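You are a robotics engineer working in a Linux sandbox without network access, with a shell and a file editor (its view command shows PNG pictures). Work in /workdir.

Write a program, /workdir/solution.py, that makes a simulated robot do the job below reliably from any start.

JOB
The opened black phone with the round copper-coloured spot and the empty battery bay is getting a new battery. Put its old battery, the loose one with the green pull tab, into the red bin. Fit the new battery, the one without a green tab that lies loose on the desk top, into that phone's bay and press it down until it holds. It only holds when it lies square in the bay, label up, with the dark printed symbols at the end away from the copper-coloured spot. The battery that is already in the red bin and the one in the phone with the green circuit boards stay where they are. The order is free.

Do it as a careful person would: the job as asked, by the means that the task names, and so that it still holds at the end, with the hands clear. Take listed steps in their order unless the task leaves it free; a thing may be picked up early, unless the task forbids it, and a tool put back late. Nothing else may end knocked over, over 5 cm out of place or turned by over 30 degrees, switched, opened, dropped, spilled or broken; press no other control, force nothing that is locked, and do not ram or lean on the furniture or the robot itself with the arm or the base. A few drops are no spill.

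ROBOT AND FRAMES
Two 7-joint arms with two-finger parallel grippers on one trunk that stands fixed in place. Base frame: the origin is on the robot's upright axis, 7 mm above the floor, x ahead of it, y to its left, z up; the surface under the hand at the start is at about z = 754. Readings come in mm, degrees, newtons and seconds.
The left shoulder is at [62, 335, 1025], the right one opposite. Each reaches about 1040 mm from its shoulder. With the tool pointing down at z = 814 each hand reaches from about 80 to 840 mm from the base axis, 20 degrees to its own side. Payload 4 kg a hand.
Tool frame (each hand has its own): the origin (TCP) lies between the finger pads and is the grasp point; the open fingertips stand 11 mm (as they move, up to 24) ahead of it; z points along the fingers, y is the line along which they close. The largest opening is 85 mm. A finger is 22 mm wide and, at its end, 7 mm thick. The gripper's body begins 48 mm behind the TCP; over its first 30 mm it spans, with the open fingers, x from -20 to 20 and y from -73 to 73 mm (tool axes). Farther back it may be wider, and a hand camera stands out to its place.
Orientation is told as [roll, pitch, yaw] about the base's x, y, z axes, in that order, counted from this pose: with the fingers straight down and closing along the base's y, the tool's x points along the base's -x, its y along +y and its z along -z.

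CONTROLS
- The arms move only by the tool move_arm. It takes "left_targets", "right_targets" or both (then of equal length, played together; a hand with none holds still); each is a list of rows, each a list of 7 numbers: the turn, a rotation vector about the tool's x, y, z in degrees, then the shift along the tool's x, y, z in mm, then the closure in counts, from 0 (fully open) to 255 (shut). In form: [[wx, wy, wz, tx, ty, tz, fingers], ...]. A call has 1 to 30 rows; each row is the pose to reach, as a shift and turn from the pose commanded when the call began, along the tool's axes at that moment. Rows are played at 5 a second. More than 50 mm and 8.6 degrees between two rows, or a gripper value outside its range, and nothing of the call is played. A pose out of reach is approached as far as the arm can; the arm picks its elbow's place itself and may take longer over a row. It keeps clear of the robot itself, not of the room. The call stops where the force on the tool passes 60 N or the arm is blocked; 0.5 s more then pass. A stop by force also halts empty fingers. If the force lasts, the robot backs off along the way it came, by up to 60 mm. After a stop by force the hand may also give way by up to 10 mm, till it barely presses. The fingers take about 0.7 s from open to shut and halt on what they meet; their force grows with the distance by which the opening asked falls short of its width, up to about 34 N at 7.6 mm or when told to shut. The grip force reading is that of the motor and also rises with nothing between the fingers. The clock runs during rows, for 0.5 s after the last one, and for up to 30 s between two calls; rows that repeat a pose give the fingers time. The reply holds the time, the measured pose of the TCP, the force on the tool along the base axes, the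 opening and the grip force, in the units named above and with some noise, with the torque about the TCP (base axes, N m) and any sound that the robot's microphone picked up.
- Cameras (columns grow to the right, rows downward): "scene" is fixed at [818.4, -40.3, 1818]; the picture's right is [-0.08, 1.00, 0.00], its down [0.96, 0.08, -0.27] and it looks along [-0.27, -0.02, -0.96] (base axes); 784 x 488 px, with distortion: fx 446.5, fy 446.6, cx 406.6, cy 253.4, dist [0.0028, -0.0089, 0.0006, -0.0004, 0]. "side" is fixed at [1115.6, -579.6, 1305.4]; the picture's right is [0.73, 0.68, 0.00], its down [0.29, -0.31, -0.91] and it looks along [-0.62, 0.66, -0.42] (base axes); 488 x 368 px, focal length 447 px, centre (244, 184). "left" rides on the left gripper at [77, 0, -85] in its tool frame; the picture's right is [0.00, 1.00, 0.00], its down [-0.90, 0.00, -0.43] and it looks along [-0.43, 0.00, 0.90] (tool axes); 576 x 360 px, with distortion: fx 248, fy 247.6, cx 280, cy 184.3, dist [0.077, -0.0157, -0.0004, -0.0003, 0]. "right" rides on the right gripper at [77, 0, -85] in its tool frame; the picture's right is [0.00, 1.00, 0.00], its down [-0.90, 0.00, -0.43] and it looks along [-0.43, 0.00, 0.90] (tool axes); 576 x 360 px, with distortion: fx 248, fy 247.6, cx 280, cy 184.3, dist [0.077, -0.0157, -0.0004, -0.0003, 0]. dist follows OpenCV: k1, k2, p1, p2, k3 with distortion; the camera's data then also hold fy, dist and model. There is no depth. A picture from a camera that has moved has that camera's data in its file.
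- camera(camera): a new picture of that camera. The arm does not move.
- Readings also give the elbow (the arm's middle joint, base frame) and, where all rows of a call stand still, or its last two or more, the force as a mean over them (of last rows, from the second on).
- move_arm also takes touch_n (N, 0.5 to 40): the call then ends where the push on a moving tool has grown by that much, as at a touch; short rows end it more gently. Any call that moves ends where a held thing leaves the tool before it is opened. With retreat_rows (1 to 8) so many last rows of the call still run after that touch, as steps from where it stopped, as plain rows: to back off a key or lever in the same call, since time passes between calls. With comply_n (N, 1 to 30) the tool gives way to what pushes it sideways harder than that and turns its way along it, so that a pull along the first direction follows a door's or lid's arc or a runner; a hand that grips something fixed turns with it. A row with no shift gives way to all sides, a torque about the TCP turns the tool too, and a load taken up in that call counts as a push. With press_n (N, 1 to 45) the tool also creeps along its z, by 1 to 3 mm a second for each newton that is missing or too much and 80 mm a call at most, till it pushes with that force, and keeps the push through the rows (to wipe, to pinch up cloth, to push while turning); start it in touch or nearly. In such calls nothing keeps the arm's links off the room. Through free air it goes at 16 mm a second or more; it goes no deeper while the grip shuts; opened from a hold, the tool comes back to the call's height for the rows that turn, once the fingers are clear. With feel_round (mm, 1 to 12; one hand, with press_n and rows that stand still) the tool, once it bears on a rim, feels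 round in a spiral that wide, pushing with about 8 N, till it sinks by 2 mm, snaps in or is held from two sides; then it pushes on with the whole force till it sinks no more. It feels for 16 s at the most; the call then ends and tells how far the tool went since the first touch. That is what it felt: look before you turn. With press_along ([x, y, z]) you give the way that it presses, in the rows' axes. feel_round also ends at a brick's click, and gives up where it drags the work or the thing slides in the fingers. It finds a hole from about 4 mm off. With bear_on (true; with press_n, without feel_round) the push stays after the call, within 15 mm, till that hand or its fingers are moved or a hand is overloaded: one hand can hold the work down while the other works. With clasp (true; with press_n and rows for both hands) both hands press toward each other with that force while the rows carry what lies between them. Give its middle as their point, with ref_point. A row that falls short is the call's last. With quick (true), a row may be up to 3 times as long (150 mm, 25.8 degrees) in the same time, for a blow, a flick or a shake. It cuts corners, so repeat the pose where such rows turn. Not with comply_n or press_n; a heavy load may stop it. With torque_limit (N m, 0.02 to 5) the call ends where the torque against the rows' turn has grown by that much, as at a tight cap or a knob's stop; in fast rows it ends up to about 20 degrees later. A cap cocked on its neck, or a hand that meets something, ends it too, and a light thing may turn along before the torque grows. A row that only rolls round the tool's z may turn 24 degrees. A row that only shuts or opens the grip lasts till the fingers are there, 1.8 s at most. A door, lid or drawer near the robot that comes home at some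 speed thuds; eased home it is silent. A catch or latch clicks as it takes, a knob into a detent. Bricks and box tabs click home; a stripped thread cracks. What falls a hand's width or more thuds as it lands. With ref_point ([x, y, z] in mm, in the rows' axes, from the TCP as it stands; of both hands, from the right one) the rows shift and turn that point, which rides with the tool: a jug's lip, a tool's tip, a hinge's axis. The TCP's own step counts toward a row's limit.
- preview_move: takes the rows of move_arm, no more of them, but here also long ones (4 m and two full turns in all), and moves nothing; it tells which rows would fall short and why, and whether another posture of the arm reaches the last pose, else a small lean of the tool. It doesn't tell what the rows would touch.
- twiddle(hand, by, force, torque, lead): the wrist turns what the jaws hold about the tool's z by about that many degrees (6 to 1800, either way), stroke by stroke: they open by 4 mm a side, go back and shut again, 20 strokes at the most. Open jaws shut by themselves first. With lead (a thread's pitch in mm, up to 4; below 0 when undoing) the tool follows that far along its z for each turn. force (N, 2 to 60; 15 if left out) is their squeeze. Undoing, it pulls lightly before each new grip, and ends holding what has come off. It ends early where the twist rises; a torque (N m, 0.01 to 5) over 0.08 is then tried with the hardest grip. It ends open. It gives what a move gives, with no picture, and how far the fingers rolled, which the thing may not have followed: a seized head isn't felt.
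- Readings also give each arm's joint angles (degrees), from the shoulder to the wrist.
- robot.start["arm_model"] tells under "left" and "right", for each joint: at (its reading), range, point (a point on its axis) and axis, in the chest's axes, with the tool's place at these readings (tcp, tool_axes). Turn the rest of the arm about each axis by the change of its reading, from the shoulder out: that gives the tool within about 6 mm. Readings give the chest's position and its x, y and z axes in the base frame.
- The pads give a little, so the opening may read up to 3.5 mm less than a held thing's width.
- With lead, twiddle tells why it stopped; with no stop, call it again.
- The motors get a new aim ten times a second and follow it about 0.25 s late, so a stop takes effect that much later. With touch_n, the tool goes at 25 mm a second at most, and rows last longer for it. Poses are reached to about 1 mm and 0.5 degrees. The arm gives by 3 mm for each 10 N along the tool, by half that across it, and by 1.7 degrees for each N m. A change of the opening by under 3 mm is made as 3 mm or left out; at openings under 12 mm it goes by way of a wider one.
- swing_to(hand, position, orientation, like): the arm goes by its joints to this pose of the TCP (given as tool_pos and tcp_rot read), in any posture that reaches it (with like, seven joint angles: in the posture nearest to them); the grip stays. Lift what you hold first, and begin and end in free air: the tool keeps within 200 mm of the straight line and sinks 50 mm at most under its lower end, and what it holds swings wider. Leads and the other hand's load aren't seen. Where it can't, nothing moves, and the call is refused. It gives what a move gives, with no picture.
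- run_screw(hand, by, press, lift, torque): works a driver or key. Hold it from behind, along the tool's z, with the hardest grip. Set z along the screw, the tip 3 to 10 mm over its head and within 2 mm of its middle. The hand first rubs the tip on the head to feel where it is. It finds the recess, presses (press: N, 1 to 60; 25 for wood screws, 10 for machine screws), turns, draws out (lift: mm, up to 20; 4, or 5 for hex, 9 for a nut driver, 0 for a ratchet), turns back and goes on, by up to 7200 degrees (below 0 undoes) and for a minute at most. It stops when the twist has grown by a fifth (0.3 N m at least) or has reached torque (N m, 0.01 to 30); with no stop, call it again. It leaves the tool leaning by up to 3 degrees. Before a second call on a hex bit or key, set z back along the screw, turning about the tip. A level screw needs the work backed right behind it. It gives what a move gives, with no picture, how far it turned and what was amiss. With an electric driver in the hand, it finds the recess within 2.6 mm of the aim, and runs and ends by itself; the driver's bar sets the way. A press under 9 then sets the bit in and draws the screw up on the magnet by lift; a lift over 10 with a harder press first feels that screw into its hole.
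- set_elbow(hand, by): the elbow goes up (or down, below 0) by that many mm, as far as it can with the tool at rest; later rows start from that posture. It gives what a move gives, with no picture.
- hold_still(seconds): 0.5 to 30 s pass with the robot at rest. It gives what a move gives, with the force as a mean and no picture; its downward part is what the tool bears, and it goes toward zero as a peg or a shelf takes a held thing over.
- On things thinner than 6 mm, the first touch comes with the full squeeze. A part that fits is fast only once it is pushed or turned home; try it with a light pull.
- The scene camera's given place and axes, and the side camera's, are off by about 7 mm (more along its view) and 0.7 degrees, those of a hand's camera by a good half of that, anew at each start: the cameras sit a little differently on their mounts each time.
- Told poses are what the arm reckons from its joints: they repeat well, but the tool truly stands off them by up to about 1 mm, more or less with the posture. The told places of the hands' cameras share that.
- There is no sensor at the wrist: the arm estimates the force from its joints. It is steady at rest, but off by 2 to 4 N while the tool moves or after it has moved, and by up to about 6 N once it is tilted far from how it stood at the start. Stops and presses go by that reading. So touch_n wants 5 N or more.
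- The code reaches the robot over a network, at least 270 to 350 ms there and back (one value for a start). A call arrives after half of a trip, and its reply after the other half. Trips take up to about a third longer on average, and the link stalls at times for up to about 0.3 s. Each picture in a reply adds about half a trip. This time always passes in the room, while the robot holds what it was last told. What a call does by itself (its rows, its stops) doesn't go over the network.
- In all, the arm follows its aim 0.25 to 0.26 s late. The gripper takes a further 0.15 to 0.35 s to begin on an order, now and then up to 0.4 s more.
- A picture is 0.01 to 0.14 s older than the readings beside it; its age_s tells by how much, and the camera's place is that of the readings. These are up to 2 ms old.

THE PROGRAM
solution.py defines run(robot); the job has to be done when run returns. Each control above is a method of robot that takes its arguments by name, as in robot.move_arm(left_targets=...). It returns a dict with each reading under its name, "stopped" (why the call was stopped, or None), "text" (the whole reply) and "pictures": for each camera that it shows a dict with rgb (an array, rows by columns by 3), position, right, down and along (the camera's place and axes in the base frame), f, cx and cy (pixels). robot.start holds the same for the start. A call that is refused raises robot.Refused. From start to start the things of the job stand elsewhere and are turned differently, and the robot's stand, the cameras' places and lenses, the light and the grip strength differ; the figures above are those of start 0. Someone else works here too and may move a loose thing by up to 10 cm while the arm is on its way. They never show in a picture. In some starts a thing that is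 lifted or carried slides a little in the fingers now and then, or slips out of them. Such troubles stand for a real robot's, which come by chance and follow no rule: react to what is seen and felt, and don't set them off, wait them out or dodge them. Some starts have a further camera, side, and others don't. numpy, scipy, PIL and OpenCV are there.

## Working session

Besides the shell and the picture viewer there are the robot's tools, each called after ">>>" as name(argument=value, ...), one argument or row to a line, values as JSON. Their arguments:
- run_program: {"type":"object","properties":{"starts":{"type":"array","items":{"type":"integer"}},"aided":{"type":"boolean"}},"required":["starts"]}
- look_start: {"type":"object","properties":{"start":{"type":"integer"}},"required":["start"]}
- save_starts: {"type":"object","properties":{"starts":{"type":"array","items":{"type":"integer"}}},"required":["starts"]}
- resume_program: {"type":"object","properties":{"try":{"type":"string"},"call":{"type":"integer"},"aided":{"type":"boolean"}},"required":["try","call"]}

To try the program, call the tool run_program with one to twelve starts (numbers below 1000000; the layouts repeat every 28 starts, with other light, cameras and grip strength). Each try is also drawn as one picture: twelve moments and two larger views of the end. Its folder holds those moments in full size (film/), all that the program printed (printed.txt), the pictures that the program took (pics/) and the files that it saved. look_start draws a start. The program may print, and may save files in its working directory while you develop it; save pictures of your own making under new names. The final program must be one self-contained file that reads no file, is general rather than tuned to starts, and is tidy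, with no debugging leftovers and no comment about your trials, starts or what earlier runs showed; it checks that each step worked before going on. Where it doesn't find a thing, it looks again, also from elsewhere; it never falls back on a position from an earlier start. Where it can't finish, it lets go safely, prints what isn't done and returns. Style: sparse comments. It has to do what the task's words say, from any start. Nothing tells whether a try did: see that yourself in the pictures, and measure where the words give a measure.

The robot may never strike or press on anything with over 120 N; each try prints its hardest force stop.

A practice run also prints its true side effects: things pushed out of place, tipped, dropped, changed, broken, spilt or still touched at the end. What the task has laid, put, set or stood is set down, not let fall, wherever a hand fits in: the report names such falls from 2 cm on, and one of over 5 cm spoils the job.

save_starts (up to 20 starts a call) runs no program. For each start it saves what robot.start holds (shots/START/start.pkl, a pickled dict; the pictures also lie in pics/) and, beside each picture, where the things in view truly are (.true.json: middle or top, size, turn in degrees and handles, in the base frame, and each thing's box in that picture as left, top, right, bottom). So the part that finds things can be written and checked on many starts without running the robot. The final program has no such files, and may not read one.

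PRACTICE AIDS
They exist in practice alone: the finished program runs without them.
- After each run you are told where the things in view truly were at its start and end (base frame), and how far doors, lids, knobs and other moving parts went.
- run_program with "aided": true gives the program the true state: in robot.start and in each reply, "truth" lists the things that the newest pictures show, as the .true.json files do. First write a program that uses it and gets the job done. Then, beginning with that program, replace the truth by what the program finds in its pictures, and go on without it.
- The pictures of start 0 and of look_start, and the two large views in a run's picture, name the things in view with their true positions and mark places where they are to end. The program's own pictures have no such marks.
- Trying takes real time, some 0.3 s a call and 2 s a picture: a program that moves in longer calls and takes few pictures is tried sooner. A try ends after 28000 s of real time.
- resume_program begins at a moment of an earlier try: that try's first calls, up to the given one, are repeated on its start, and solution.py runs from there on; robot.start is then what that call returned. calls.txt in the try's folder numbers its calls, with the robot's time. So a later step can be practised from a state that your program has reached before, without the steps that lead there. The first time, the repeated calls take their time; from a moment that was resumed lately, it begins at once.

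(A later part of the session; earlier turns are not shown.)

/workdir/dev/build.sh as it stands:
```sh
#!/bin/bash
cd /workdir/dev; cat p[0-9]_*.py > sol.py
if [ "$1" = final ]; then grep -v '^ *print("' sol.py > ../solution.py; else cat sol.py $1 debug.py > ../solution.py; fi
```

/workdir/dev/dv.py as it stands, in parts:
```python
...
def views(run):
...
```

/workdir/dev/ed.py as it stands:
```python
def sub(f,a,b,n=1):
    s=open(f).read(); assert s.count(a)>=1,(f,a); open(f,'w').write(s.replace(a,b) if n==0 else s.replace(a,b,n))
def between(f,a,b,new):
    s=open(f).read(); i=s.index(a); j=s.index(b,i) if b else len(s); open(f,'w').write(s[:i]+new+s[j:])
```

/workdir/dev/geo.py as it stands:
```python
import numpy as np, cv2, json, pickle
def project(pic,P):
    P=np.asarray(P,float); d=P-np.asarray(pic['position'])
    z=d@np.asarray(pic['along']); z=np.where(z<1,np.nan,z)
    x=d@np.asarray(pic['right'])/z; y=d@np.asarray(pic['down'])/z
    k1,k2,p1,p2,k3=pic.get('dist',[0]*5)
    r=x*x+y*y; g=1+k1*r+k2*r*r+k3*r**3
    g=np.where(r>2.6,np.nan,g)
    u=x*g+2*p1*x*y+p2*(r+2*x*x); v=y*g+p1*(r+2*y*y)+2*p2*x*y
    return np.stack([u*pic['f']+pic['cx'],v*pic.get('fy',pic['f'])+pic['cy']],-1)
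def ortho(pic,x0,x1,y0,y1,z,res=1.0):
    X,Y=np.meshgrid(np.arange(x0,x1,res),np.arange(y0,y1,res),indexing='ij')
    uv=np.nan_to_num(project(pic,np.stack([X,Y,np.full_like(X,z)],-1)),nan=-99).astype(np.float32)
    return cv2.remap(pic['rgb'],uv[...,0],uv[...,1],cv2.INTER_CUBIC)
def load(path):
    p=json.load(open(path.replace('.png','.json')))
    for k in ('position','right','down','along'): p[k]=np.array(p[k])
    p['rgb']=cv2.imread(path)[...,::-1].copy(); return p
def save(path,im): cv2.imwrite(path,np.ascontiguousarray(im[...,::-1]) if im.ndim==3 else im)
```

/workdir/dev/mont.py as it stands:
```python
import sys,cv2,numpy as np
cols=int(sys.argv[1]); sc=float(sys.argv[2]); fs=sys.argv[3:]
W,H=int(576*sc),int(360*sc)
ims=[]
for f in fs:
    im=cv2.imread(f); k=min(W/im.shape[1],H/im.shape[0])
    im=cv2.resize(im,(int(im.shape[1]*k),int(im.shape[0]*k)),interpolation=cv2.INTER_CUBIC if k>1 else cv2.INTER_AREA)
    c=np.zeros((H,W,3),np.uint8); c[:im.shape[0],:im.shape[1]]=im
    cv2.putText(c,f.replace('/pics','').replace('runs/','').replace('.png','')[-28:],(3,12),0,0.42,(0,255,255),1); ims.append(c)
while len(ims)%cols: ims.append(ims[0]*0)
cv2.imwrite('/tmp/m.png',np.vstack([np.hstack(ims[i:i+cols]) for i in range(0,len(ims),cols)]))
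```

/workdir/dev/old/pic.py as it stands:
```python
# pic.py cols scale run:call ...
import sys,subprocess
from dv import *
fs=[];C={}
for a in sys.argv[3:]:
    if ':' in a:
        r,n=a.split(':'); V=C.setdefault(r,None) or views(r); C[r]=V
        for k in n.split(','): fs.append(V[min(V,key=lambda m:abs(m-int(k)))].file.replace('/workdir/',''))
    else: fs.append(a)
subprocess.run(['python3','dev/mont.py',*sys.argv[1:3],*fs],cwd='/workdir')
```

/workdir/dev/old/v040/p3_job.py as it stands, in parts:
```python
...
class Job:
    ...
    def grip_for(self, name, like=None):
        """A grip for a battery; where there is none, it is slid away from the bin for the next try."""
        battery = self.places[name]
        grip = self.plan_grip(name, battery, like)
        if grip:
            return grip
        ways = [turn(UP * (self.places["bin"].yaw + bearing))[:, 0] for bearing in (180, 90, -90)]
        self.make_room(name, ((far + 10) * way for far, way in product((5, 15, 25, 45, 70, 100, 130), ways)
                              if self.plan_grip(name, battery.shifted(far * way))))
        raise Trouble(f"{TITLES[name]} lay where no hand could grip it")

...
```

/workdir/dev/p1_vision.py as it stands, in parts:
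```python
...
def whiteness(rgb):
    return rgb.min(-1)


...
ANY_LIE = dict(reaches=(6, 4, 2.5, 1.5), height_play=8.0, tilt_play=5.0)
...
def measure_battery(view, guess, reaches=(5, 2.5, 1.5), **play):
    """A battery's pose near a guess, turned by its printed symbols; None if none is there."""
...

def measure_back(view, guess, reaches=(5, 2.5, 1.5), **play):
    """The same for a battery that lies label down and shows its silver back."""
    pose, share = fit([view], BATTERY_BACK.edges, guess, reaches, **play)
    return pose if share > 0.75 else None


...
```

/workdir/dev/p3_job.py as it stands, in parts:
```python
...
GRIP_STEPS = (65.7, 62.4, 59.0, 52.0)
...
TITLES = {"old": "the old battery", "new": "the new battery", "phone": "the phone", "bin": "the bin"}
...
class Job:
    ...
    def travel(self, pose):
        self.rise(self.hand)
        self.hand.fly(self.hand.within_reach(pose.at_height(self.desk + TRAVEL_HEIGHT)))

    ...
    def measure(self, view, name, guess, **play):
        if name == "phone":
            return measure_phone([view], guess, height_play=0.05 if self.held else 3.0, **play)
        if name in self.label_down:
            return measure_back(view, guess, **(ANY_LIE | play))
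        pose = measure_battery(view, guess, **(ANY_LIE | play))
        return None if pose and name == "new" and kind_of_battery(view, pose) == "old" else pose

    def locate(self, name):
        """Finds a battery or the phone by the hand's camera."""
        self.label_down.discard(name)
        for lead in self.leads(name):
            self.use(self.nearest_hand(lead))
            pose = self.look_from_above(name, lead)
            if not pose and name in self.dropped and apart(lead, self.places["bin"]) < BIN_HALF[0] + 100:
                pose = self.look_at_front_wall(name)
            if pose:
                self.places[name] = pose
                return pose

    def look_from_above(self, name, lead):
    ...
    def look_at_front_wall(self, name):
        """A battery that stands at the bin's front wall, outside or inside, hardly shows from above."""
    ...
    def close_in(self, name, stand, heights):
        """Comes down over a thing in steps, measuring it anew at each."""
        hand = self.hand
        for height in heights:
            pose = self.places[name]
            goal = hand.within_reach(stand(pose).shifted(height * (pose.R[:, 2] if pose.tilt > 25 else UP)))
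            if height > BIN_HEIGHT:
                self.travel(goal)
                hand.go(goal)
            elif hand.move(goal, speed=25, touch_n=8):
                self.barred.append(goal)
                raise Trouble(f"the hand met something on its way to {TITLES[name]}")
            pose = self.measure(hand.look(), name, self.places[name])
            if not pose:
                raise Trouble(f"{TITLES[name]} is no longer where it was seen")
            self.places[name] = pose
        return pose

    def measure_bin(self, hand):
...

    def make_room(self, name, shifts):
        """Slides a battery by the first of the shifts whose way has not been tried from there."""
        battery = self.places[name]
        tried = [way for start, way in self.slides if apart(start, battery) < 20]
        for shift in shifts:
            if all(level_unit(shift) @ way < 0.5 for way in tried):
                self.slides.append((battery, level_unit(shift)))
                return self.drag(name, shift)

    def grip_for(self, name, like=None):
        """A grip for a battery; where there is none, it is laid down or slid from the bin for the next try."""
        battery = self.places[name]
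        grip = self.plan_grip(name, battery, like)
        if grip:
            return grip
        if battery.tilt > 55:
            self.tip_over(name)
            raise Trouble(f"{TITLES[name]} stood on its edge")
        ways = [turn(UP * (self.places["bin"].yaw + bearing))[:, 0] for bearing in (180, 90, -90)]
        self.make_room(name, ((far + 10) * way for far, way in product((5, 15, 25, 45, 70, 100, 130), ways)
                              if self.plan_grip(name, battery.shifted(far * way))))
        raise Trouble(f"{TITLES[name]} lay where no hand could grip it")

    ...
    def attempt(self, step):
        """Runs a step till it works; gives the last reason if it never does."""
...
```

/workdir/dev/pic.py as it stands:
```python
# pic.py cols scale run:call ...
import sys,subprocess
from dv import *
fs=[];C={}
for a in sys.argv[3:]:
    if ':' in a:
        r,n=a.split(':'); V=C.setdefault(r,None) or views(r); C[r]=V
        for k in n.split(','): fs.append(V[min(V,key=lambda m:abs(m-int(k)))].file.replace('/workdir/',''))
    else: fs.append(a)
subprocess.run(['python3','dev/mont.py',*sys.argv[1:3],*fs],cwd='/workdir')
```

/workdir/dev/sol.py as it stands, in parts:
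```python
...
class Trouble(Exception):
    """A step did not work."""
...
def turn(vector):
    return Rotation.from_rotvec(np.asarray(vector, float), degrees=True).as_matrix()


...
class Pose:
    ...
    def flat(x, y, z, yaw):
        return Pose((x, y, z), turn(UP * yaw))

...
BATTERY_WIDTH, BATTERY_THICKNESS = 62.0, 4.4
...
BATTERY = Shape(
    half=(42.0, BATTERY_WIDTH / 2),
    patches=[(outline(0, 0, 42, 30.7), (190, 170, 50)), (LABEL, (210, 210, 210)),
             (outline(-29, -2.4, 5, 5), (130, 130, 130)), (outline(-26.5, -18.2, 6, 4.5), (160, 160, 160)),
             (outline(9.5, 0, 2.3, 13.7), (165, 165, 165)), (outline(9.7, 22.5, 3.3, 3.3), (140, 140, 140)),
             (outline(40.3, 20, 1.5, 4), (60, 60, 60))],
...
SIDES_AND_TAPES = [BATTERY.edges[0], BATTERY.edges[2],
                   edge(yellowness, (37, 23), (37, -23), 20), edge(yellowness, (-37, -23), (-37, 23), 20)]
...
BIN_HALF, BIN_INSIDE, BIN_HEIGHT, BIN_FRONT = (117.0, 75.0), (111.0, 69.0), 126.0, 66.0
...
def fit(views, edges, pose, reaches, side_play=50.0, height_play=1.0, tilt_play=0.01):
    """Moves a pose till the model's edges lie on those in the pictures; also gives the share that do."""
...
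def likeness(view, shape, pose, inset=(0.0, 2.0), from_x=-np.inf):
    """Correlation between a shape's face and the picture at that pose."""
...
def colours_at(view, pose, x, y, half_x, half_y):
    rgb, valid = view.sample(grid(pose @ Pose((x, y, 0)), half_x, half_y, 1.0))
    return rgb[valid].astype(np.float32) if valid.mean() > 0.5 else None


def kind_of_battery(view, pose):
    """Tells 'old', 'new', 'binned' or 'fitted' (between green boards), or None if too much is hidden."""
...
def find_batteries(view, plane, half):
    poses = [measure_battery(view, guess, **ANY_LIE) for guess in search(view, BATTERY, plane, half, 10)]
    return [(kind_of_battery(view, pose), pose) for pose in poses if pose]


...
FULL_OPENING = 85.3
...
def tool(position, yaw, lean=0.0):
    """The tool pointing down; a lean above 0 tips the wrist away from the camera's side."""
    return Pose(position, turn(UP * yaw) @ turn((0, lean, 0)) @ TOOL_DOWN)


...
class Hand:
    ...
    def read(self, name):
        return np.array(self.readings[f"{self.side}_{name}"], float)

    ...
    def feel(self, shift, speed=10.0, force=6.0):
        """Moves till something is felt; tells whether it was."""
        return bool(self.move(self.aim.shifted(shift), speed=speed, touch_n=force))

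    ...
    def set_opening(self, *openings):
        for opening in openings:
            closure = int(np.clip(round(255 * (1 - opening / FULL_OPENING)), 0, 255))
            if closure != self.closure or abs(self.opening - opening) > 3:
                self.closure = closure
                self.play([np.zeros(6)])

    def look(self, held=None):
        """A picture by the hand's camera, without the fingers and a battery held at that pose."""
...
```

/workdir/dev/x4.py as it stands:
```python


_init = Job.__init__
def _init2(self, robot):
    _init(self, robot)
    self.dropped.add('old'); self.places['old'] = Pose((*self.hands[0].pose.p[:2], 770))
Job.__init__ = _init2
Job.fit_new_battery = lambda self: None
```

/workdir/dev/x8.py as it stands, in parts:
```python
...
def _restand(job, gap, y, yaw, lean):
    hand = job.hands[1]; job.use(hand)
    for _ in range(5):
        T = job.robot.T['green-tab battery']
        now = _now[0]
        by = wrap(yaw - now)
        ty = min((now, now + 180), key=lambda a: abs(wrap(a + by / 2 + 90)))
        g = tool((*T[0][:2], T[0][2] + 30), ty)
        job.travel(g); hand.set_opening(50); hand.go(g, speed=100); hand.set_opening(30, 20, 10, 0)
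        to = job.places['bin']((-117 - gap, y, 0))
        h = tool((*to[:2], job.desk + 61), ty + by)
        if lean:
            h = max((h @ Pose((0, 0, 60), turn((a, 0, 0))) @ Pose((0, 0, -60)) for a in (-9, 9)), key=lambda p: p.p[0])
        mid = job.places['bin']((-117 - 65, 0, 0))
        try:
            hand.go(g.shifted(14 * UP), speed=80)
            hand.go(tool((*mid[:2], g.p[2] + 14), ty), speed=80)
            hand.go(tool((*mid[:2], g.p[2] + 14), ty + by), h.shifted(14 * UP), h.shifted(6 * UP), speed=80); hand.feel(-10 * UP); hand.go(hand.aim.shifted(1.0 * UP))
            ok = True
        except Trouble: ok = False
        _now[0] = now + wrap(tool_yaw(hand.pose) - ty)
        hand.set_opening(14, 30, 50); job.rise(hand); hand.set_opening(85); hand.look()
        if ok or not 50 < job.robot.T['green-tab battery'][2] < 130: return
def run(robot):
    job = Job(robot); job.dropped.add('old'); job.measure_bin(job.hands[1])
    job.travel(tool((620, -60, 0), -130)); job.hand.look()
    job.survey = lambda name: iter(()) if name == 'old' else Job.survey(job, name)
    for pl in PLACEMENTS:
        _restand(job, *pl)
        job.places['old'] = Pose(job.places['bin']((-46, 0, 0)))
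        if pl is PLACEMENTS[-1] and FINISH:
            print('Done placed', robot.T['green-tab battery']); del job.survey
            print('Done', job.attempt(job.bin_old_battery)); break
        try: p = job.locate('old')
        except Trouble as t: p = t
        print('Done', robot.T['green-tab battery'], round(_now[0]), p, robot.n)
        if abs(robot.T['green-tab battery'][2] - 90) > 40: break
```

>>> resume_program(
  try="040_start1008",
  call=147,
  aided=true,
)

```text
start 1008: the program ran to its end; ended at 451 s after 86 calls; force stops 0; side effects: none; picture: runs/043_start1008/film.png
truly, at the start (base frame, mm): green-tab battery middle [509.0, 153.0, 763.0], turned -87.0 degrees; red battery bin middle [834.0, -42.0, 825.0], turned -88.0 degrees; opened black phone middle [397.0, 15.0, 766.0], turned -27.0 degrees; needle cap middle [525.0, -264.0, 878.0], turned -87.0 degrees; spirit bottle cap middle [584.0, 244.0, 866.0], turned -87.0 degrees; needle bottle middle [525.0, -264.0, 814.0], turned -87.0 degrees; grey back shell middle [434.0, -103.0, 767.0], turned -75.0 degrees; steel tweezers middle [420.0, -201.0, 767.0], turned -65.0 degrees; tweezer leg middle [415.0, -209.0, 767.0], turned to -0.0 degrees (shut 0.0, open 4.0); silicone repair mat middle [491.0, -116.0, 763.0], turned -87.0 degrees; flat pry tool middle [407.0, -250.0, 764.0], turned -61.0 degrees; speaker cover middle [366.0, -46.0, 769.0], turned -27.0 degrees; SIM card middle [444.0, -35.0, 764.0], turned -32.0 degrees; precision screwdriver swivel cap middle [527.0, -51.0, 770.0], turned to -0.0 degrees (shut 0.0, open 360.0); SIM tray middle [449.0, -27.0, 764.0], turned -32.0 degrees; earpiece speaker middle [569.0, -142.0, 764.0], turned -94.0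 degrees
truly, at the end (base frame, mm): green-tab battery middle [594.0, 7.0, 775.0], turned -53.0 degrees; red battery bin middle [834.0, -42.0, 825.0], turned -88.0 degrees; opened black phone middle [397.0, 15.0, 766.0], turned -27.0 degrees; green battery pull tab middle [614.0, -8.0, 777.0], turned to 2.7 degrees (shut 0.0, open 150.0); silver battery middle [585.0, -59.0, 770.0], turned -19.0 degrees; opened green-board phone middle [588.0, -45.0, 769.0], turned -19.0 degrees; shield can middle [629.0, -91.0, 764.0], turned -79.0 degrees; vibration motor middle [648.0, -75.0, 762.0], turned -87.0 degrees; pink pull tab middle [624.0, -110.0, 763.0], turned -62.0 degrees; precision screwdriver swivel cap middle [527.0, -51.0, 770.0], turned to 0.0 degrees (shut 0.0, open 360.0); camera bracket middle [544.0, -29.0, 764.0], turned -84.0 degrees; shield can middle [609.0, -127.0, 764.0], turned -83.0 degrees; charging port middle [560.0, 12.0, 764.0], turned -104.0 degrees; shield can middle [632.0, -134.0, 764.0], turned -92.0 degrees; yellow flex strip middle [622.0, -140.0, 764.0], turned -77.0 degrees; charging port middle [559.0, 31.0, 764.0], turned -68.0 degrees
truly, parts that move: tweezer leg turns from 0 (shut) to 4 (open) degrees: -0 at the start, -0 to -0 on the way, -0 at the end; precision screwdriver swivel cap turns from 0 (shut) to 360 (open) degrees: -0 at the start, -0 to -0 on the way, 0 at the end; green battery pull tab turns from 0 (shut) to 150 (open) degrees: 1.6 at the start, 1.6 to 3.9 on the way, 2.7 at the end; left mouse button slides from 0 (shut) to 1 (open) mm: -0 at the start, -0 to -0 on the way, -0 at the end; right mouse button slides from 0 (shut) to 1 (open) mm: -0 at the start, -0 to -0 on the way, -0 at the end; pad Enter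 key slides from 0 (shut) to 2 (open) mm: -0 at the start, -0 to -0 on the way, -0 at the end; pad plus key slides from 0 (shut) to 2 (open) mm: -0 at the start, -0 to -0 on the way, -0 at the end; pad minus key slides from 0 (shut) to 2 (open) mm: -0 at the start, -0 to -0 on the way, -0 at the end
Done ([664.0, -46.0, 798.0], -172.0, 90) 10 <[661.69 -53.8  806.56] yaw 11.15 tilt 89.5> 58
Done ([594.0, 7.0, 775.0], -53.0, 0) 35 <[591.79   3.99 772.88] yaw 41.04 tilt 46.6> 86
```

```bash
cd /workdir/dev; sed -i 's/^PLACEMENTS = .*/PLACEMENTS = [(50, 15, 30, 0), (38, 10, 50, 1), (34, 10, 120, 1), (44, 10, 145, 1), (55, 20, 180, 0), (44, 15, 215, 1), (30, 15, 245, 1)]/; s/(-117 - 65, 0, 0)/(-117 - 55, 15, 0)/' x8.py; ./build.sh x8.py
```

```text
(no output)
```

>>> resume_program(
  try="040_start1008",
  call=147,
  aided=true,
)

```text
start 1008: the program ran to its end; ended at 631 s after 141 calls; force stops 0; side effects: none; picture: runs/044_start1008/film.png
truly, at the start (base frame, mm): green-tab battery middle [509.0, 153.0, 763.0], turned -87.0 degrees; red battery bin middle [834.0, -42.0, 825.0], turned -88.0 degrees; opened black phone middle [397.0, 15.0, 766.0], turned -27.0 degrees; needle cap middle [525.0, -264.0, 878.0], turned -87.0 degrees; spirit bottle cap middle [584.0, 244.0, 866.0], turned -87.0 degrees; needle bottle middle [525.0, -264.0, 814.0], turned -87.0 degrees; grey back shell middle [434.0, -103.0, 767.0], turned -75.0 degrees; steel tweezers middle [420.0, -201.0, 767.0], turned -65.0 degrees; tweezer leg middle [415.0, -209.0, 767.0], turned to -0.0 degrees (shut 0.0, open 4.0); silicone repair mat middle [491.0, -116.0, 763.0], turned -87.0 degrees; flat pry tool middle [407.0, -250.0, 764.0], turned -61.0 degrees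; speaker cover middle [366.0, -46.0, 769.0], turned -27.0 degrees; SIM card middle [444.0, -35.0, 764.0], turned -32.0 degrees; precision screwdriver swivel cap middle [527.0, -51.0, 770.0], turned to -0.0 degrees (shut 0.0, open 360.0); SIM tray middle [449.0, -27.0, 764.0], turned -32.0 degrees; earpiece speaker middle [569.0, -142.0, 764.0], turned -94.0 degrees
truly, at the end (base frame, mm): green-tab battery middle [689.0, -38.0, 763.0], turned -177.0 degrees; red battery bin middle [837.0, -42.0, 825.0], turned -88.0 degrees; opened black phone middle [397.0, 15.0, 766.0], turned -27.0 degrees; white charging lead middle [780.0, -23.0, 767.0]; pad plus key middle [788.0, 117.0, 783.0], slid to -0.0 (shut 0.0, open 2.0); pad Enter key middle [750.0, 114.0, 783.0], slid to -0.0 (shut 0.0, open 2.0); pad minus key middle [817.0, 119.0, 783.0], slid to -0.0 (shut 0.0, open 2.0); dead battery middle [893.0, -37.0, 770.0], turned 91.0 degrees; pad 6 key middle [777.0, 135.0, 783.0], slid to -0.0 (shut 0.0, open 2.0); pad 3 key middle [758.0, 134.0, 783.0], slid to -0.0 (shut 0.0, open 2.0); pad 9 key middle [796.0, 137.0, 783.0], slid to -0.0 (shut 0.0, open 2.0); pad dot key middle [739.0, 132.0, 783.0], slid to -0.0 (shut 0.0, open 2.0); pad star key middle [815.0, 138.0, 783.0], slid to -0.0 (shut 0.0, open 2.0); pad 5 key middle [776.0, 154.0, 783.0], slid to -0.0 (shut 0.0, open 2.0); pad 2 key middle [757.0, 153.0, 783.0], slid to -0.0 (shut 0.0, open 2.0); pad 8 key middle [795.0, 156.0, 783.0], slid to -0.0 (shut 0.0, open 2.0)
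truly, parts that move: tweezer leg turns from 0 (shut) to 4 (open) degrees: -0 at the start, -0 to -0 on the way, -0 at the end; precision screwdriver swivel cap turns from 0 (shut) to 360 (open) degrees: -0 at the start, -0 to -0 on the way, -0 at the end; green battery pull tab turns from 0 (shut) to 150 (open) degrees: 1.6 at the start, -0 to 5.3 on the way, -0 at the end; left mouse button slides from 0 (shut) to 1 (open) mm: -0 at the start, -0 to -0 on the way, -0 at the end; right mouse button slides from 0 (shut) to 1 (open) mm: -0 at the start, -0 to -0 on the way, -0 at the end; pad Enter key slides from 0 (shut) to 2 (open) mm: -0 at the start, -0 to -0 on the way, -0 at the end; pad plus key slides from 0 (shut) to 2 (open) mm: -0 at the start, -0 to -0 on the way, -0 at the end; pad minus key slides from 0 (shut) to 2 (open) mm: -0 at the start, -0 to -0 on the way, -0 at the end
Done ([671.0, -32.0, 794.0], -177.0, 92) 30 the old battery was not found 72
Done ([684.0, -43.0, 791.0], 141.0, 107) 50 the old battery was not found 118
Done ([689.0, -38.0, 763.0], -177.0, 180) 120 <[693.86 -33.18 778.99] yaw -89.20 tilt 9.0> 141
```

```bash
cd /workdir/dev; python3 - <<'E'
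from dv import *
print(sorted(views('044')))
E
grep -n "measure_battery <\|^Done\| cam " ../runs/044_start1008/log.txt | cut -c1-110 | tr '\n' ';' | sed 's/  */ /g' | cut -c1-3000
```

```text
[5, 7, 9, 11, 13, 15, 17, 19, 21, 40, 42, 44, 46, 48, 54, 60, 62, 64, 70, 72, 90, 92, 94, 96, 98, 100, 106, 108, 110, 116, 118, 135, 137, 139, 141]
5: #2 cam scene;6: #3 cam scene;9: #5 cam right;11: #7 cam right;13: #9 cam right;15: #11 cam right;17: #13 cam right;19: #15 cam right;22: #17 cam right;26: #19 cam right;30: #21 cam right;61: #40 cam right;63: #42 cam right;67: #44 cam right;71: #46 cam right;75: #48 cam right;83: #54 cam right;84: measure_battery <[589.3 -58.17 773.27] yaw 62.57 tilt 57.0>;91: #60 cam right;98: #62 cam right;100: measure_battery <[589.63 -58.6 776.79] yaw 4.57 tilt 87.7>;101: measure_battery <[585.57 -51.71 758.18] yaw 44.42 tilt 60.5>;103: measure_battery <[585.5 -53.35 760.76] yaw 43.30 tilt 61.5>;104: measure_battery <[585.48 -53.07 760.34] yaw 43.74 tilt 61.2>;106: measure_battery <[585.53 -53.38 760.8 ] yaw 43.01 tilt 61.6>;112: measure_battery <[666.78 -46.88 812.06] yaw 32.25 tilt 86.1>;114: #64 cam right;115: measure_battery <[594.89 -60.83 766.99] yaw 67.17 tilt 57.3>;122: #70 cam right;123: measure_battery <[601.96 -93.28 732.02] yaw 41.98 tilt 89.1>;139: #72 cam right;146:Done ([671.0, -32.0, 794.0], -177.0, 92) 30 the old battery was not found 72;174: #90 cam right;176: #92 cam right;180: #94 cam right;184: #96 cam right;188: #98 cam right;192: #100 cam right;193: measure_battery <[589.77 -58.76 771.54] yaw 62.57 tilt 56.7>;200: #106 cam right;206: #108 cam right;209: measure_battery <[589.87 -59.02 777.8 ] yaw 4.33 tilt 87.8>;210: measure_battery <[585.71 -50.69 757.12] yaw 44.89 tilt 59.9>;211: measure_battery <[585.54 -53.29 761.17] yaw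 43.46 tilt 61.4>;213: measure_battery <[585.59 -53.58 761.58] yaw 42.51 tilt 62.0>;218: #110 cam right;219: measure_battery <[594.69 -60.76 767.21] yaw 67.04 tilt 57.2>;226: #116 cam right;227: measure_battery <[600.84 -89.06 736.68] yaw 39.92 tilt 89.1>;231: measure_battery <[589.74 -59.31 766.8 ] yaw 24.02 tilt 81.4>;243: #118 cam right;250:Done ([684.0, -43.0, 791.0], 141.0, 107) 50 the old battery was not found 118;278: #135 cam right;280: #137 cam right;284: #139 cam right;288: #141 cam right;291:Done ([689.0, -38.0, 763.0], -177.0, 180) 120 <[693.86 -33.18 778.99] yaw -89.20 tilt 9.0> 141;
```

```bash
cd /workdir/dev; python3 pic.py 3 0.9 044:48,54,60,62,70,72,100,108,116
```

```text
(no output)
```

View /tmp/m.png

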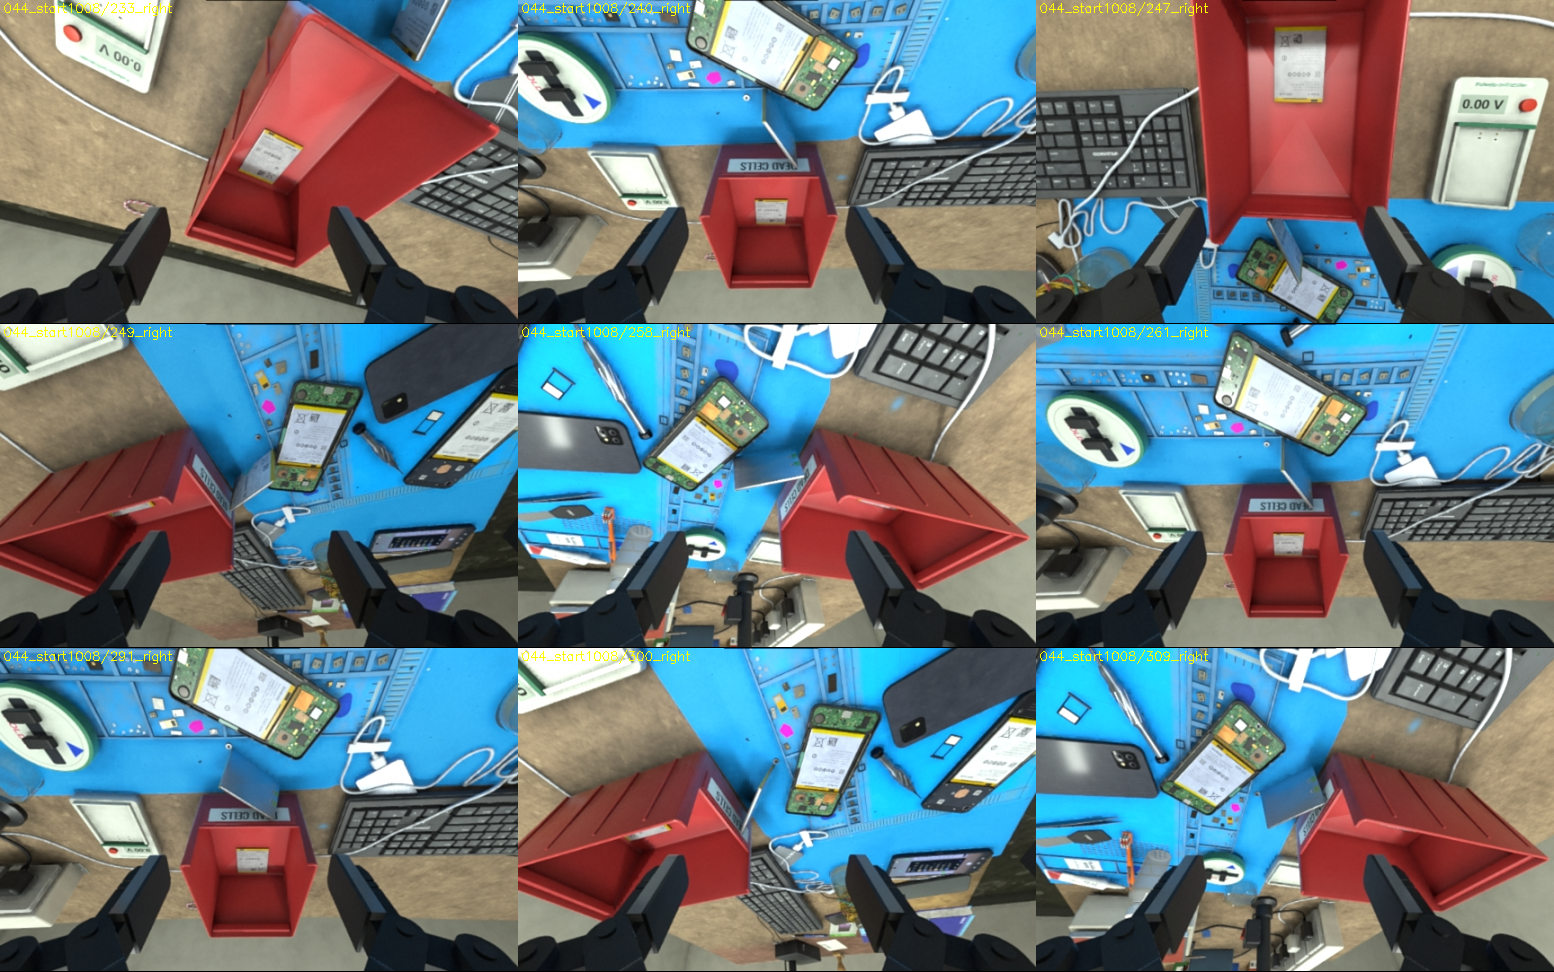

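```bash
cd /workdir/dev; mkdir -p old/v044 && cp p[0-3]_*.py old/v044/ && cp old/v040/p[0-3]_*.py . && python3 - <<'E'
from ed import sub
sub('p3_job.py','''                pose = self.look_at_front_wall(name)
            if pose:
''','''                pose = self.look_at_front_wall(name)
                if not pose and self.lay_down_at_wall(name):
                    pose = self.look_from_above(name, self.places[name])
            if pose:
''')
sub('p3_job.py','''    def make_room(self, name, shifts):''','''    def lay_down_at_wall(self, name):
        """Feels for a battery that stands on an edge before the bin and lays it down; tells whether one did."""
        hand, box = self.hand, self.places["bin"]
        for aside in (0, -45, 45):
            pose = tool(box((-BIN_HALF[0] - 32, aside, 42 - BIN_HEIGHT)), box.yaw, -20)
            self.travel(pose)
            hand.set_opening(FULL_OPENING)
            met = hand.feel(pose.p - hand.aim.p, speed=25, force=8)
            hand.set_opening(GRIP_STEPS[-1], 25, 0)
            caught = hand.opening > 0.8
            if hand.opening > 2 * BATTERY_THICKNESS:
                hand.feel(-45 * box.R[:, 0], speed=20)
            hand.set_opening(FULL_OPENING)
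            if met or caught:
                hand.feel((-60 if aside > 0 else 60) * box.R[:, 1], speed=20)
                self.places[name] = Pose(hand.pose.p)
                return True
        return False

    def make_room(self, name, shifts):''')
sub('p3_job.py','''        """A grip for a battery; where there is none, it is slid away from the bin for the next try."""''','''        """A grip for a battery; where there is none, it is laid down or slid from the bin for the next try."""''')
sub('p3_job.py','''            return grip
        ways =''','''            return grip
        if battery.tilt > 40 and self.lay_down_at_wall(name):
            raise Trouble(f"{TITLES[name]} stood on an edge")
        ways =''')
E
python3 - <<'E'
s=open('x8.py').read()
s=s[:s.index('def run(robot)')]+'''def run(robot):
    job = Job(robot); job.dropped.add('old'); job.measure_bin(job.hands[1])
    job.travel(tool((620, -60, 0), -130)); job.hand.look()
    _restand(job, *PLACEMENT)
    job.places['old'] = Pose(job.places['bin']((-100, 0, 0)))
    print('Done placed', robot.T['green-tab battery'], robot.n)
    print('Done', job.attempt(job.bin_old_battery))
'''
import re
s=re.sub(r'PLACEMENTS = .*','PLACEMENT = (38, 10, 50, 1)',s)
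open('x9.py','w').write(s)
E
./build.sh x4.py
```

```text
(no output)
```

>>> resume_program(
  try="040_start1008",
  call=147,
  aided=true,
)

```text
start 1008: the program ran to its end; ended at 524 s after 117 calls; force stops 0; side effects: none; picture: runs/045_start1008/film.png
truly, at the start (base frame, mm): green-tab battery middle [509.0, 153.0, 763.0], turned -87.0 degrees; red battery bin middle [834.0, -42.0, 825.0], turned -88.0 degrees; opened black phone middle [397.0, 15.0, 766.0], turned -27.0 degrees; needle cap middle [525.0, -264.0, 878.0], turned -87.0 degrees; spirit bottle cap middle [584.0, 244.0, 866.0], turned -87.0 degrees; needle bottle middle [525.0, -264.0, 814.0], turned -87.0 degrees; grey back shell middle [434.0, -103.0, 767.0], turned -75.0 degrees; steel tweezers middle [420.0, -201.0, 767.0], turned -65.0 degrees; tweezer leg middle [415.0, -209.0, 767.0], turned to -0.0 degrees (shut 0.0, open 4.0); silicone repair mat middle [491.0, -116.0, 763.0], turned -87.0 degrees; flat pry tool middle [407.0, -250.0, 764.0], turned -61.0 degrees; speaker cover middle [366.0, -46.0, 769.0], turned -27.0 degrees; SIM card middle [444.0, -35.0, 764.0], turned -32.0 degrees; precision screwdriver swivel cap middle [527.0, -51.0, 770.0], turned to -0.0 degrees (shut 0.0, open 360.0); SIM tray middle [449.0, -27.0, 764.0], turned -32.0 degrees; earpiece speaker middle [569.0, -142.0, 764.0], turned -94.0 degrees
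truly, at the end (base frame, mm): green-tab battery middle [677.0, -18.0, 770.0], turned -86.0 degrees; red battery bin middle [835.0, -41.0, 825.0], turned -88.0 degrees; opened black phone middle [397.0, 15.0, 766.0], turned -27.0 degrees; needle cap middle [525.0, -264.0, 878.0], turned -87.0 degrees; spirit bottle cap middle [584.0, 244.0, 866.0], turned -87.0 degrees; needle bottle middle [525.0, -264.0, 814.0], turned -87.0 degrees; grey phone case middle [422.0, 361.0, 765.0], turned -82.0 degrees; glue tube middle [410.0, -373.0, 768.0], turned -90.0 degrees; orange toothbrush middle [481.0, -296.0, 773.0], turned 91.0 degrees; wipe sachet middle [412.0, -321.0, 764.0], turned -86.0 degrees; blue opening pick middle [486.0, -319.0, 763.0], turned 113.0 degrees; glass spirit bottle middle [584.0, 244.0, 814.0], turned -87.0 degrees; heat plate middle [512.0, -522.0, 802.0], turned -87.0 degrees; computer mouse middle [562.0, 343.0, 776.0], turned -59.0 degrees; left mouse button middle [582.0, 369.0, 780.0], slid to -0.0 (shut 0.0, open 1.0); right mouse button middle [594.0, 348.0, 780.0], slid to -0.0 (shut 0.0, open 1.0)
truly, parts that move: tweezer leg turns from 0 (shut) to 4 (open) degrees: -0 at the start, -0 to -0 on the way, -0 at the end; precision screwdriver swivel cap turns from 0 (shut) to 360 (open) degrees: -0 at the start, -0 to -0 on the way, -0 at the end; green battery pull tab turns from 0 (shut) to 150 (open) degrees: 1.6 at the start, 1.6 to 2.8 on the way, 2.7 at the end; left mouse button slides from 0 (shut) to 1 (open) mm: -0 at the start, -0 to -0 on the way, -0 at the end; right mouse button slides from 0 (shut) to 1 (open) mm: -0 at the start, -0 to -0 on the way, -0 at the end; pad Enter key slides from 0 (shut) to 2 (open) mm: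 -0 at the start, -0 to -0 on the way, -0 at the end; pad plus key slides from 0 (shut) to 2 (open) mm: -0 at the start, -0 to -0 on the way, -0 at the end; pad minus key slides from 0 (shut) to 2 (open) mm: -0 at the start, -0 to -0 on the way, -0 at the end
Retry: the old battery is no longer where it was seen
Retry: the old battery is no longer where it was seen
Retry: the old battery is no longer where it was seen
Retry: the old battery is no longer where it was seen
Retry: the old battery is no longer where it was seen
Not done: the old battery is not in the bin: the old battery is no longer where it was seen
```

```bash
cd /workdir/dev; grep -v "measure_battery None" ../runs/045_start1008/log.txt | awk '/#41 /{p=1} p' | grep -v "fit (.*, 0\.[0-4]" | cut -c1-135 | sed -n 1,48p
```

```text
  #41 cam right
    measure_battery <[669.76 -63.94 800.74] yaw -23.87 tilt 63.6>
    measure_battery <[594.11 -60.56 767.07] yaw 67.02 tilt 57.2>
    measure_battery <[669.77 -63.94 800.72] yaw -23.87 tilt 63.6>
  #42 t364.6 r [685.9, -46.3, 959.7] [-0.4, -20.1, 2.1] F [2.6, 1.0, -1.0] w 85.1 0.1 J14,47,-33,61,39,63,134
  #43 t371.4 r [686.1, -46.7, 812.9] [-0.4, -20.1, 2.1] F [2.5, 1.1, -0.4] w 85.1 0.0 J15,56,-27,72,45,46,124 touch_n=8
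  #44 t372.8 r [686.5, -46.7, 803.3] [-0.3, -20.2, 2.1] F [1.6, 1.5, 0.3] w 85.1 0.1 J16,56,-26,72,46,44,124 touch_n=8
  #45 t374.4 r [686.6, -47.0, 803.7] [-0.4, -20.2, 2.1] F [1.9, 1.1, 0.4] w 52.4 1.0 J16,56,-26,72,46,44,124
      TRUE green-tab battery [674.0, -59.0, 791.0] -118.0 61
      TRUE red battery bin [836.0, -42.0, 825.0] -88.0 1
  #46 t375.8 r [686.2, -46.9, 803.5] [0.1, -20.3, 1.9] F [2.5, 2.0, 0.0] w 25.6 0.4 J15,56,-26,72,46,44,124
      TRUE green-tab battery [673.0, -50.0, 792.0] -103.0 61
      TRUE red battery bin [835.0, -41.0, 825.0] -88.0 1
  #47 t377.6 r [686.6, -46.5, 802.8] [-0.1, -20.3, 1.9] F [3.6, 0.3, 0.4] w 4.4 41.3 J16,56,-26,72,46,44,124
      TRUE green-tab battery [673.0, -47.0, 794.0] -178.0 90
  #48 t379.4 r [686.4, -46.4, 803.5] [-0.1, -20.3, 1.9] F [3.1, 0.7, 0.1] w 85.1 0.2 J16,56,-26,72,46,44,124
      TRUE green-tab battery [673.0, -47.0, 794.0] -177.0 90
  #49 t383.6 r [684.4, 13.3, 802.7] [-0.1, -20.3, 2.0] F [2.5, 0.0, -1.6] w 85.1 0.0 J22,60,-26,64,45,49,122 touch_n=6.0
      TRUE green-tab battery [677.0, -18.0, 770.0] -86.0 8
  #50 t386.6 r [683.8, 14.1, 945.5] [-0.1, -20.3, 1.9] F [2.5, 0.7, -3.2] w 85.1 0.0 J21,51,-31,54,39,66,131
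  #51 t388.4 r [724.7, 15.0, 960.1] [5.4, -11.1, 1.3] F [1.5, 2.4, -2.4] w 85.1 0.2 J22,64,-35,20,33,87,148
  #52 cam right
    find_batteries []
    find_back None
  #53 t393.5 r [634.7, 14.7, 959.9] [-0.1, -0.3, 2.1] F [3.4, 0.1, -2.9] w 85.1 0.0 J24,60,-35,28,30,95,143
  #54 cam right
    find_batteries [('fitted', <[583.04 -55.22 771.98] yaw 66.01 tilt 0.1>), ('old', <[675.6  -18.08 772.47] yaw 3.50 tilt 9.0>)]
  #55 t397.4 r [676.9, -18.7, 959.7] [4.2, -0.3, 3.3] F [1.1, 0.7, -0.3] w 85.1 0.0 J20,64,-36,20,29,97,151
  #56 t399.0 r [677.2, -19.6, 925.7] [3.7, 1.6, 3.2] F [1.2, 2.1, -0.4] w 85.1 0.1 J20,66,-36,21,28,96,151
  #57 cam right
Retry: the old battery is no longer where it was seen
  #58 t401.9 r [677.1, -19.1, 945.1] [3.7, 1.6, 3.2] F [3.5, 0.5, -2.5] w 85.1 0.0 J21,67,-35,15,28,100,152
  #59 t405.9 r [449.6, -359.8, 1099.7] [0.0, -0.1, -89.9] F [3.0, 2.1, -0.5] w 85.1 0.1 J-24,12,-25,84,5,85,89
  #60 cam scene
  #61 cam scene
    find_bin <[814.65 -42.43 885.84] yaw 0.60 tilt 0.0>
  #62 t410.7 r [764.9, -42.7, 959.7] [0.1, 17.9, -149.2] F [0.8, 0.8, -1.4] w 85.1 0.0 J18,58,-10,32,6,73,8
  #63 cam right
    fit (<[835.2  -41.53 886.63] yaw 1.53 tilt 0.0>, 0.9285714285714286)
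    fit (<[835.07 -41.4  886.4 ] yaw 1.94 tilt 0.0>, 1.0)
  #64 t413.2 r [800.6, -42.4, 960.0] [2.0, 21.8, -133.0] F [1.7, 0.6, -1.8] w 85.1 0.1 J16,64,-14,21,5,75,27
  #65 cam right
    fit (<[835.37 -41.42 886.76] yaw 1.43 tilt 0.0>, 0.9)
    fit (<[835.25 -41.48 886.98] yaw 1.43 tilt 0.0>, 1.0)
  #66 t415.9 r [648.4, -47.1, 959.8] [0.5, 0.1, -133.7] F [3.4, 0.7, -1.9] w 85.1 0.0 J23,54,-10,38,8,89,17
  #67 cam right
    find_batteries [('fitted', <[583.81 -55.14 773.38] yaw 65.79 tilt 0.6>)]
    find_back None
```

```bash
cd /workdir/dev; grep -B3 "^Retry" ../runs/045_start1008/log.txt | cut -c1-110; python3 pic.py 3 0.9 045:54,57,$(grep -B2 "^Retry" ../runs/045_start1008/log.txt | grep cam | sed -n 2,2p | sed 's/.*#\([0-9]*\).*/\1/')
```

```text
  #56 t399.0 r [677.2, -19.6, 925.7] [3.7, 1.6, 3.2] F [1.2, 2.1, -0.4] w 85.1 0.1 J20,66,-36,21,28,96,151
  #57 cam right
    measure_battery None
Retry: the old battery is no longer where it was seen
--
  #75 t440.1 r [677.7, -19.5, 926.4] [3.0, 2.4, 3.8] F [1.9, 2.6, -0.9] w 85.1 0.1 J21,68,-32,15,26,100,154
  #76 cam right
    measure_battery None
Retry: the old battery is no longer where it was seen
--
  #88 t466.0 r [677.1, -18.7, 922.0] [2.7, 1.1, 4.0] F [2.4, 1.8, 0.3] w 85.1 0.0 J21,66,-27,22,22,95,153
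  #89 cam right
    measure_battery None
Retry: the old battery is no longer where it was seen
--
  #101 t491.7 r [677.0, -19.5, 921.5] [3.4, 1.9, 4.0] F [1.7, 0.0, -0.2] w 85.1 0.0 J22,66,-22,20,17,96,154
  #102 cam right
    measure_battery None
Retry: the old battery is no longer where it was seen
--
  #114 t517.5 r [676.7, -18.9, 921.3] [2.6, 2.2, 4.2] F [2.8, 1.6, -2.0] w 85.1 0.0 J23,67,-19,18,15,97,155
  #115 cam right
    measure_battery None
Retry: the old battery is no longer where it was seen
```

View /tmp/m.png

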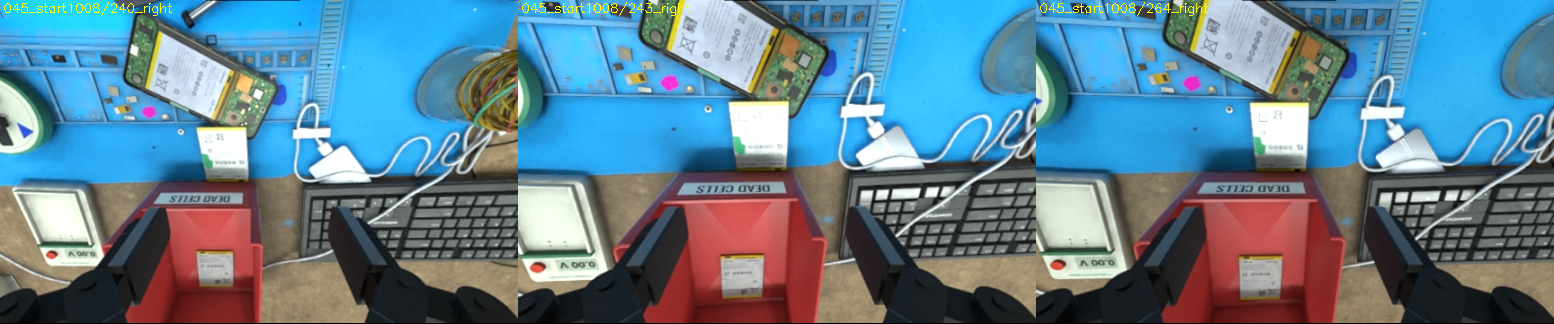

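```bash
cd /workdir/dev; python3 - <<'E'
from dv import *
V=views('045')
g=[p for k,p in find_batteries(V[54],Pose((677,-18,770)),100) if k=='old'][0]
for n in (54,57,76,89,102,115):
    v=V[n]
    for re in (SIDES_AND_TAPES,BATTERY.edges):
        play=dict(height_play=8.0, tilt_play=5.0)
        p=fit([v],re,g,(6,4),**play)[0]; p,s=fit([v],BATTERY.edges,p,(2.5,1.5),**play)
        q=p@Pose.flat(0,0,0,180)
        print(n,p,round(s,2),*[round(x,2) for x in (likeness(v,BATTERY,p),likeness(v,BATTERY,p,(7,4)),likeness(v,BATTERY,q),likeness(v,BATTERY,q,(7,4)))], kind_of_battery(v,p), round(float((colours_at(v,p,0,0,35,28).min(1)>245).mean()),2))
E
```

```text
54 <[675.52 -18.06 772.67] yaw 3.51 tilt 9.1> 1.0 0.53 0.33 0.44 0.12 old 0.48
54 <[675.51 -18.06 772.68] yaw 3.51 tilt 9.1> 1.0 0.53 0.33 0.44 0.12 old 0.48
57 <[674.99 -18.18 774.39] yaw 3.84 tilt 9.5> 1.0 0.31 0.04 0.42 0.14 old 0.6
57 <[674.98 -18.19 774.44] yaw 3.85 tilt 9.6> 1.0 0.31 0.04 0.42 0.14 old 0.6
76 <[675.36 -17.98 773.46] yaw 4.02 tilt 9.5> 1.0 0.38 0.19 0.4 0.13 old 0.53
76 <[675.35 -17.99 773.52] yaw 4.03 tilt 9.6> 1.0 0.38 0.19 0.4 0.13 old 0.53
89 <[675.31 -18.07 773.82] yaw 3.87 tilt 9.2> 1.0 0.34 0.08 0.43 0.14 old 0.58
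89 <[675.3  -18.07 773.88] yaw 3.87 tilt 9.2> 1.0 0.34 0.08 0.43 0.14 old 0.58
102 <[675.59 -17.91 773.12] yaw 4.00 tilt 9.4> 1.0 0.4 0.21 0.41 0.13 old 0.53
102 <[675.54 -17.91 773.3 ] yaw 3.98 tilt 9.5> 1.0 0.4 0.21 0.41 0.13 old 0.53
115 <[675.33 -18.13 773.95] yaw 3.95 tilt 9.5> 1.0 0.33 0.07 0.42 0.14 old 0.58
115 <[675.32 -18.13 773.99] yaw 3.95 tilt 9.5> 1.0 0.33 0.07 0.42 0.14 old 0.58
```

```bash
cd /workdir/dev; python3 - <<'E'
from ed import sub
sub('p1_vision.py','''def measure_back(view''','''def measure_glaring(view, guess, reaches, **play):
    """The same by the label's outline alone, where glare washes out the print; it keeps the guess's turn."""
    pose, share = fit([view], BATTERY.edges, guess, reaches, **play)
    label = colours_at(view, pose, 0, 0, 35, 28)
    return pose if share > 0.85 and label is not None and (whiteness(label) > 235).mean() > 0.25 else None


def measure_back(view''')
sub('p3_job.py','''        if name in self.label_down:
            return measure_back(view, guess, **(ANY_LIE | play))
        pose = measure_battery(view, guess, **(ANY_LIE | play))
''','''        play = ANY_LIE | play
        if name in self.label_down:
            return measure_back(view, guess, **play)
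        pose = measure_battery(view, guess, **play) or measure_glaring(view, guess, **play)
''')
sub('p3_job.py','''            if not pose:
                raise Trouble(f"{TITLES[name]} is no longer where it was seen")
''','''            if not pose:
                self.barred.append(goal)
                raise Trouble(f"{TITLES[name]} is no longer where it was seen")
''')
E
./build.sh x4.py
```

```text
(no output)
```

>>> resume_program(
  try="040_start1008",
  call=147,
  aided=true,
)

```text
start 1008: the program ran to its end; ended at 458 s after 86 calls; force stops 0; side effects: none; picture: runs/046_start1008/film.png
truly, at the start (base frame, mm): green-tab battery middle [509.0, 153.0, 763.0], turned -87.0 degrees; red battery bin middle [834.0, -42.0, 825.0], turned -88.0 degrees; opened black phone middle [397.0, 15.0, 766.0], turned -27.0 degrees; needle cap middle [525.0, -264.0, 878.0], turned -87.0 degrees; spirit bottle cap middle [584.0, 244.0, 866.0], turned -87.0 degrees; needle bottle middle [525.0, -264.0, 814.0], turned -87.0 degrees; grey back shell middle [434.0, -103.0, 767.0], turned -75.0 degrees; steel tweezers middle [420.0, -201.0, 767.0], turned -65.0 degrees; tweezer leg middle [415.0, -209.0, 767.0], turned to -0.0 degrees (shut 0.0, open 4.0); silicone repair mat middle [491.0, -116.0, 763.0], turned -87.0 degrees; flat pry tool middle [407.0, -250.0, 764.0], turned -61.0 degrees; speaker cover middle [366.0, -46.0, 769.0], turned -27.0 degrees; SIM card middle [444.0, -35.0, 764.0], turned -32.0 degrees; precision screwdriver swivel cap middle [527.0, -51.0, 770.0], turned to -0.0 degrees (shut 0.0, open 360.0); SIM tray middle [449.0, -27.0, 764.0], turned -32.0 degrees; earpiece speaker middle [569.0, -142.0,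 764.0], turned -94.0 degrees
truly, at the end (base frame, mm): green-tab battery middle [798.0, -24.0, 768.0], turned 129.0 degrees; red battery bin middle [836.0, -42.0, 825.0], turned -88.0 degrees; opened black phone middle [397.0, 15.0, 766.0], turned -27.0 degrees; needle cap middle [525.0, -264.0, 878.0], turned -87.0 degrees; spirit bottle cap middle [584.0, 244.0, 866.0], turned -87.0 degrees; needle bottle middle [525.0, -264.0, 814.0], turned -87.0 degrees; grey phone case middle [422.0, 361.0, 765.0], turned -82.0 degrees; glue tube middle [410.0, -373.0, 768.0], turned -90.0 degrees; orange toothbrush middle [481.0, -296.0, 773.0], turned 91.0 degrees; wipe sachet middle [412.0, -321.0, 764.0], turned -86.0 degrees; blue opening pick middle [486.0, -319.0, 763.0], turned 113.0 degrees; glass spirit bottle middle [584.0, 244.0, 814.0], turned -87.0 degrees; heat plate middle [512.0, -522.0, 802.0], turned -87.0 degrees; computer mouse middle [562.0, 343.0, 776.0], turned -59.0 degrees; left mouse button middle [582.0, 369.0, 780.0], slid to -0.0 (shut 0.0, open 1.0); right mouse button middle [594.0, 348.0, 780.0], slid to -0.0 (shut 0.0, open 1.0)
truly, parts that move: tweezer leg turns from 0 (shut) to 4 (open) degrees: -0 at the start, -0 to -0 on the way, -0 at the end; precision screwdriver swivel cap turns from 0 (shut) to 360 (open) degrees: -0 at the start, -0 to -0 on the way, -0 at the end; green battery pull tab turns from 0 (shut) to 150 (open) degrees: 1.6 at the start, -0 to 3.1 on the way, 0.6 at the end; left mouse button slides from 0 (shut) to 1 (open) mm: -0 at the start, -0 to -0 on the way, -0 at the end; right mouse button slides from 0 (shut) to 1 (open) mm: -0 at the start, -0 to -0 on the way, -0 at the end; pad Enter key slides from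 0 (shut) to 2 (open) mm: -0 at the start, -0 to -0 on the way, -0 at the end; pad plus key slides from 0 (shut) to 2 (open) mm: -0 at the start, -0 to -0 on the way, -0 at the end; pad minus key slides from 0 (shut) to 2 (open) mm: -0 at the start, -0 to -0 on the way, -0 at the end
Retry: the old battery slipped out of the fingers
Done: the old battery lies in the bin
```

```bash
cd /workdir/dev; ./build.sh x9.py
```

```text
(no output)
```

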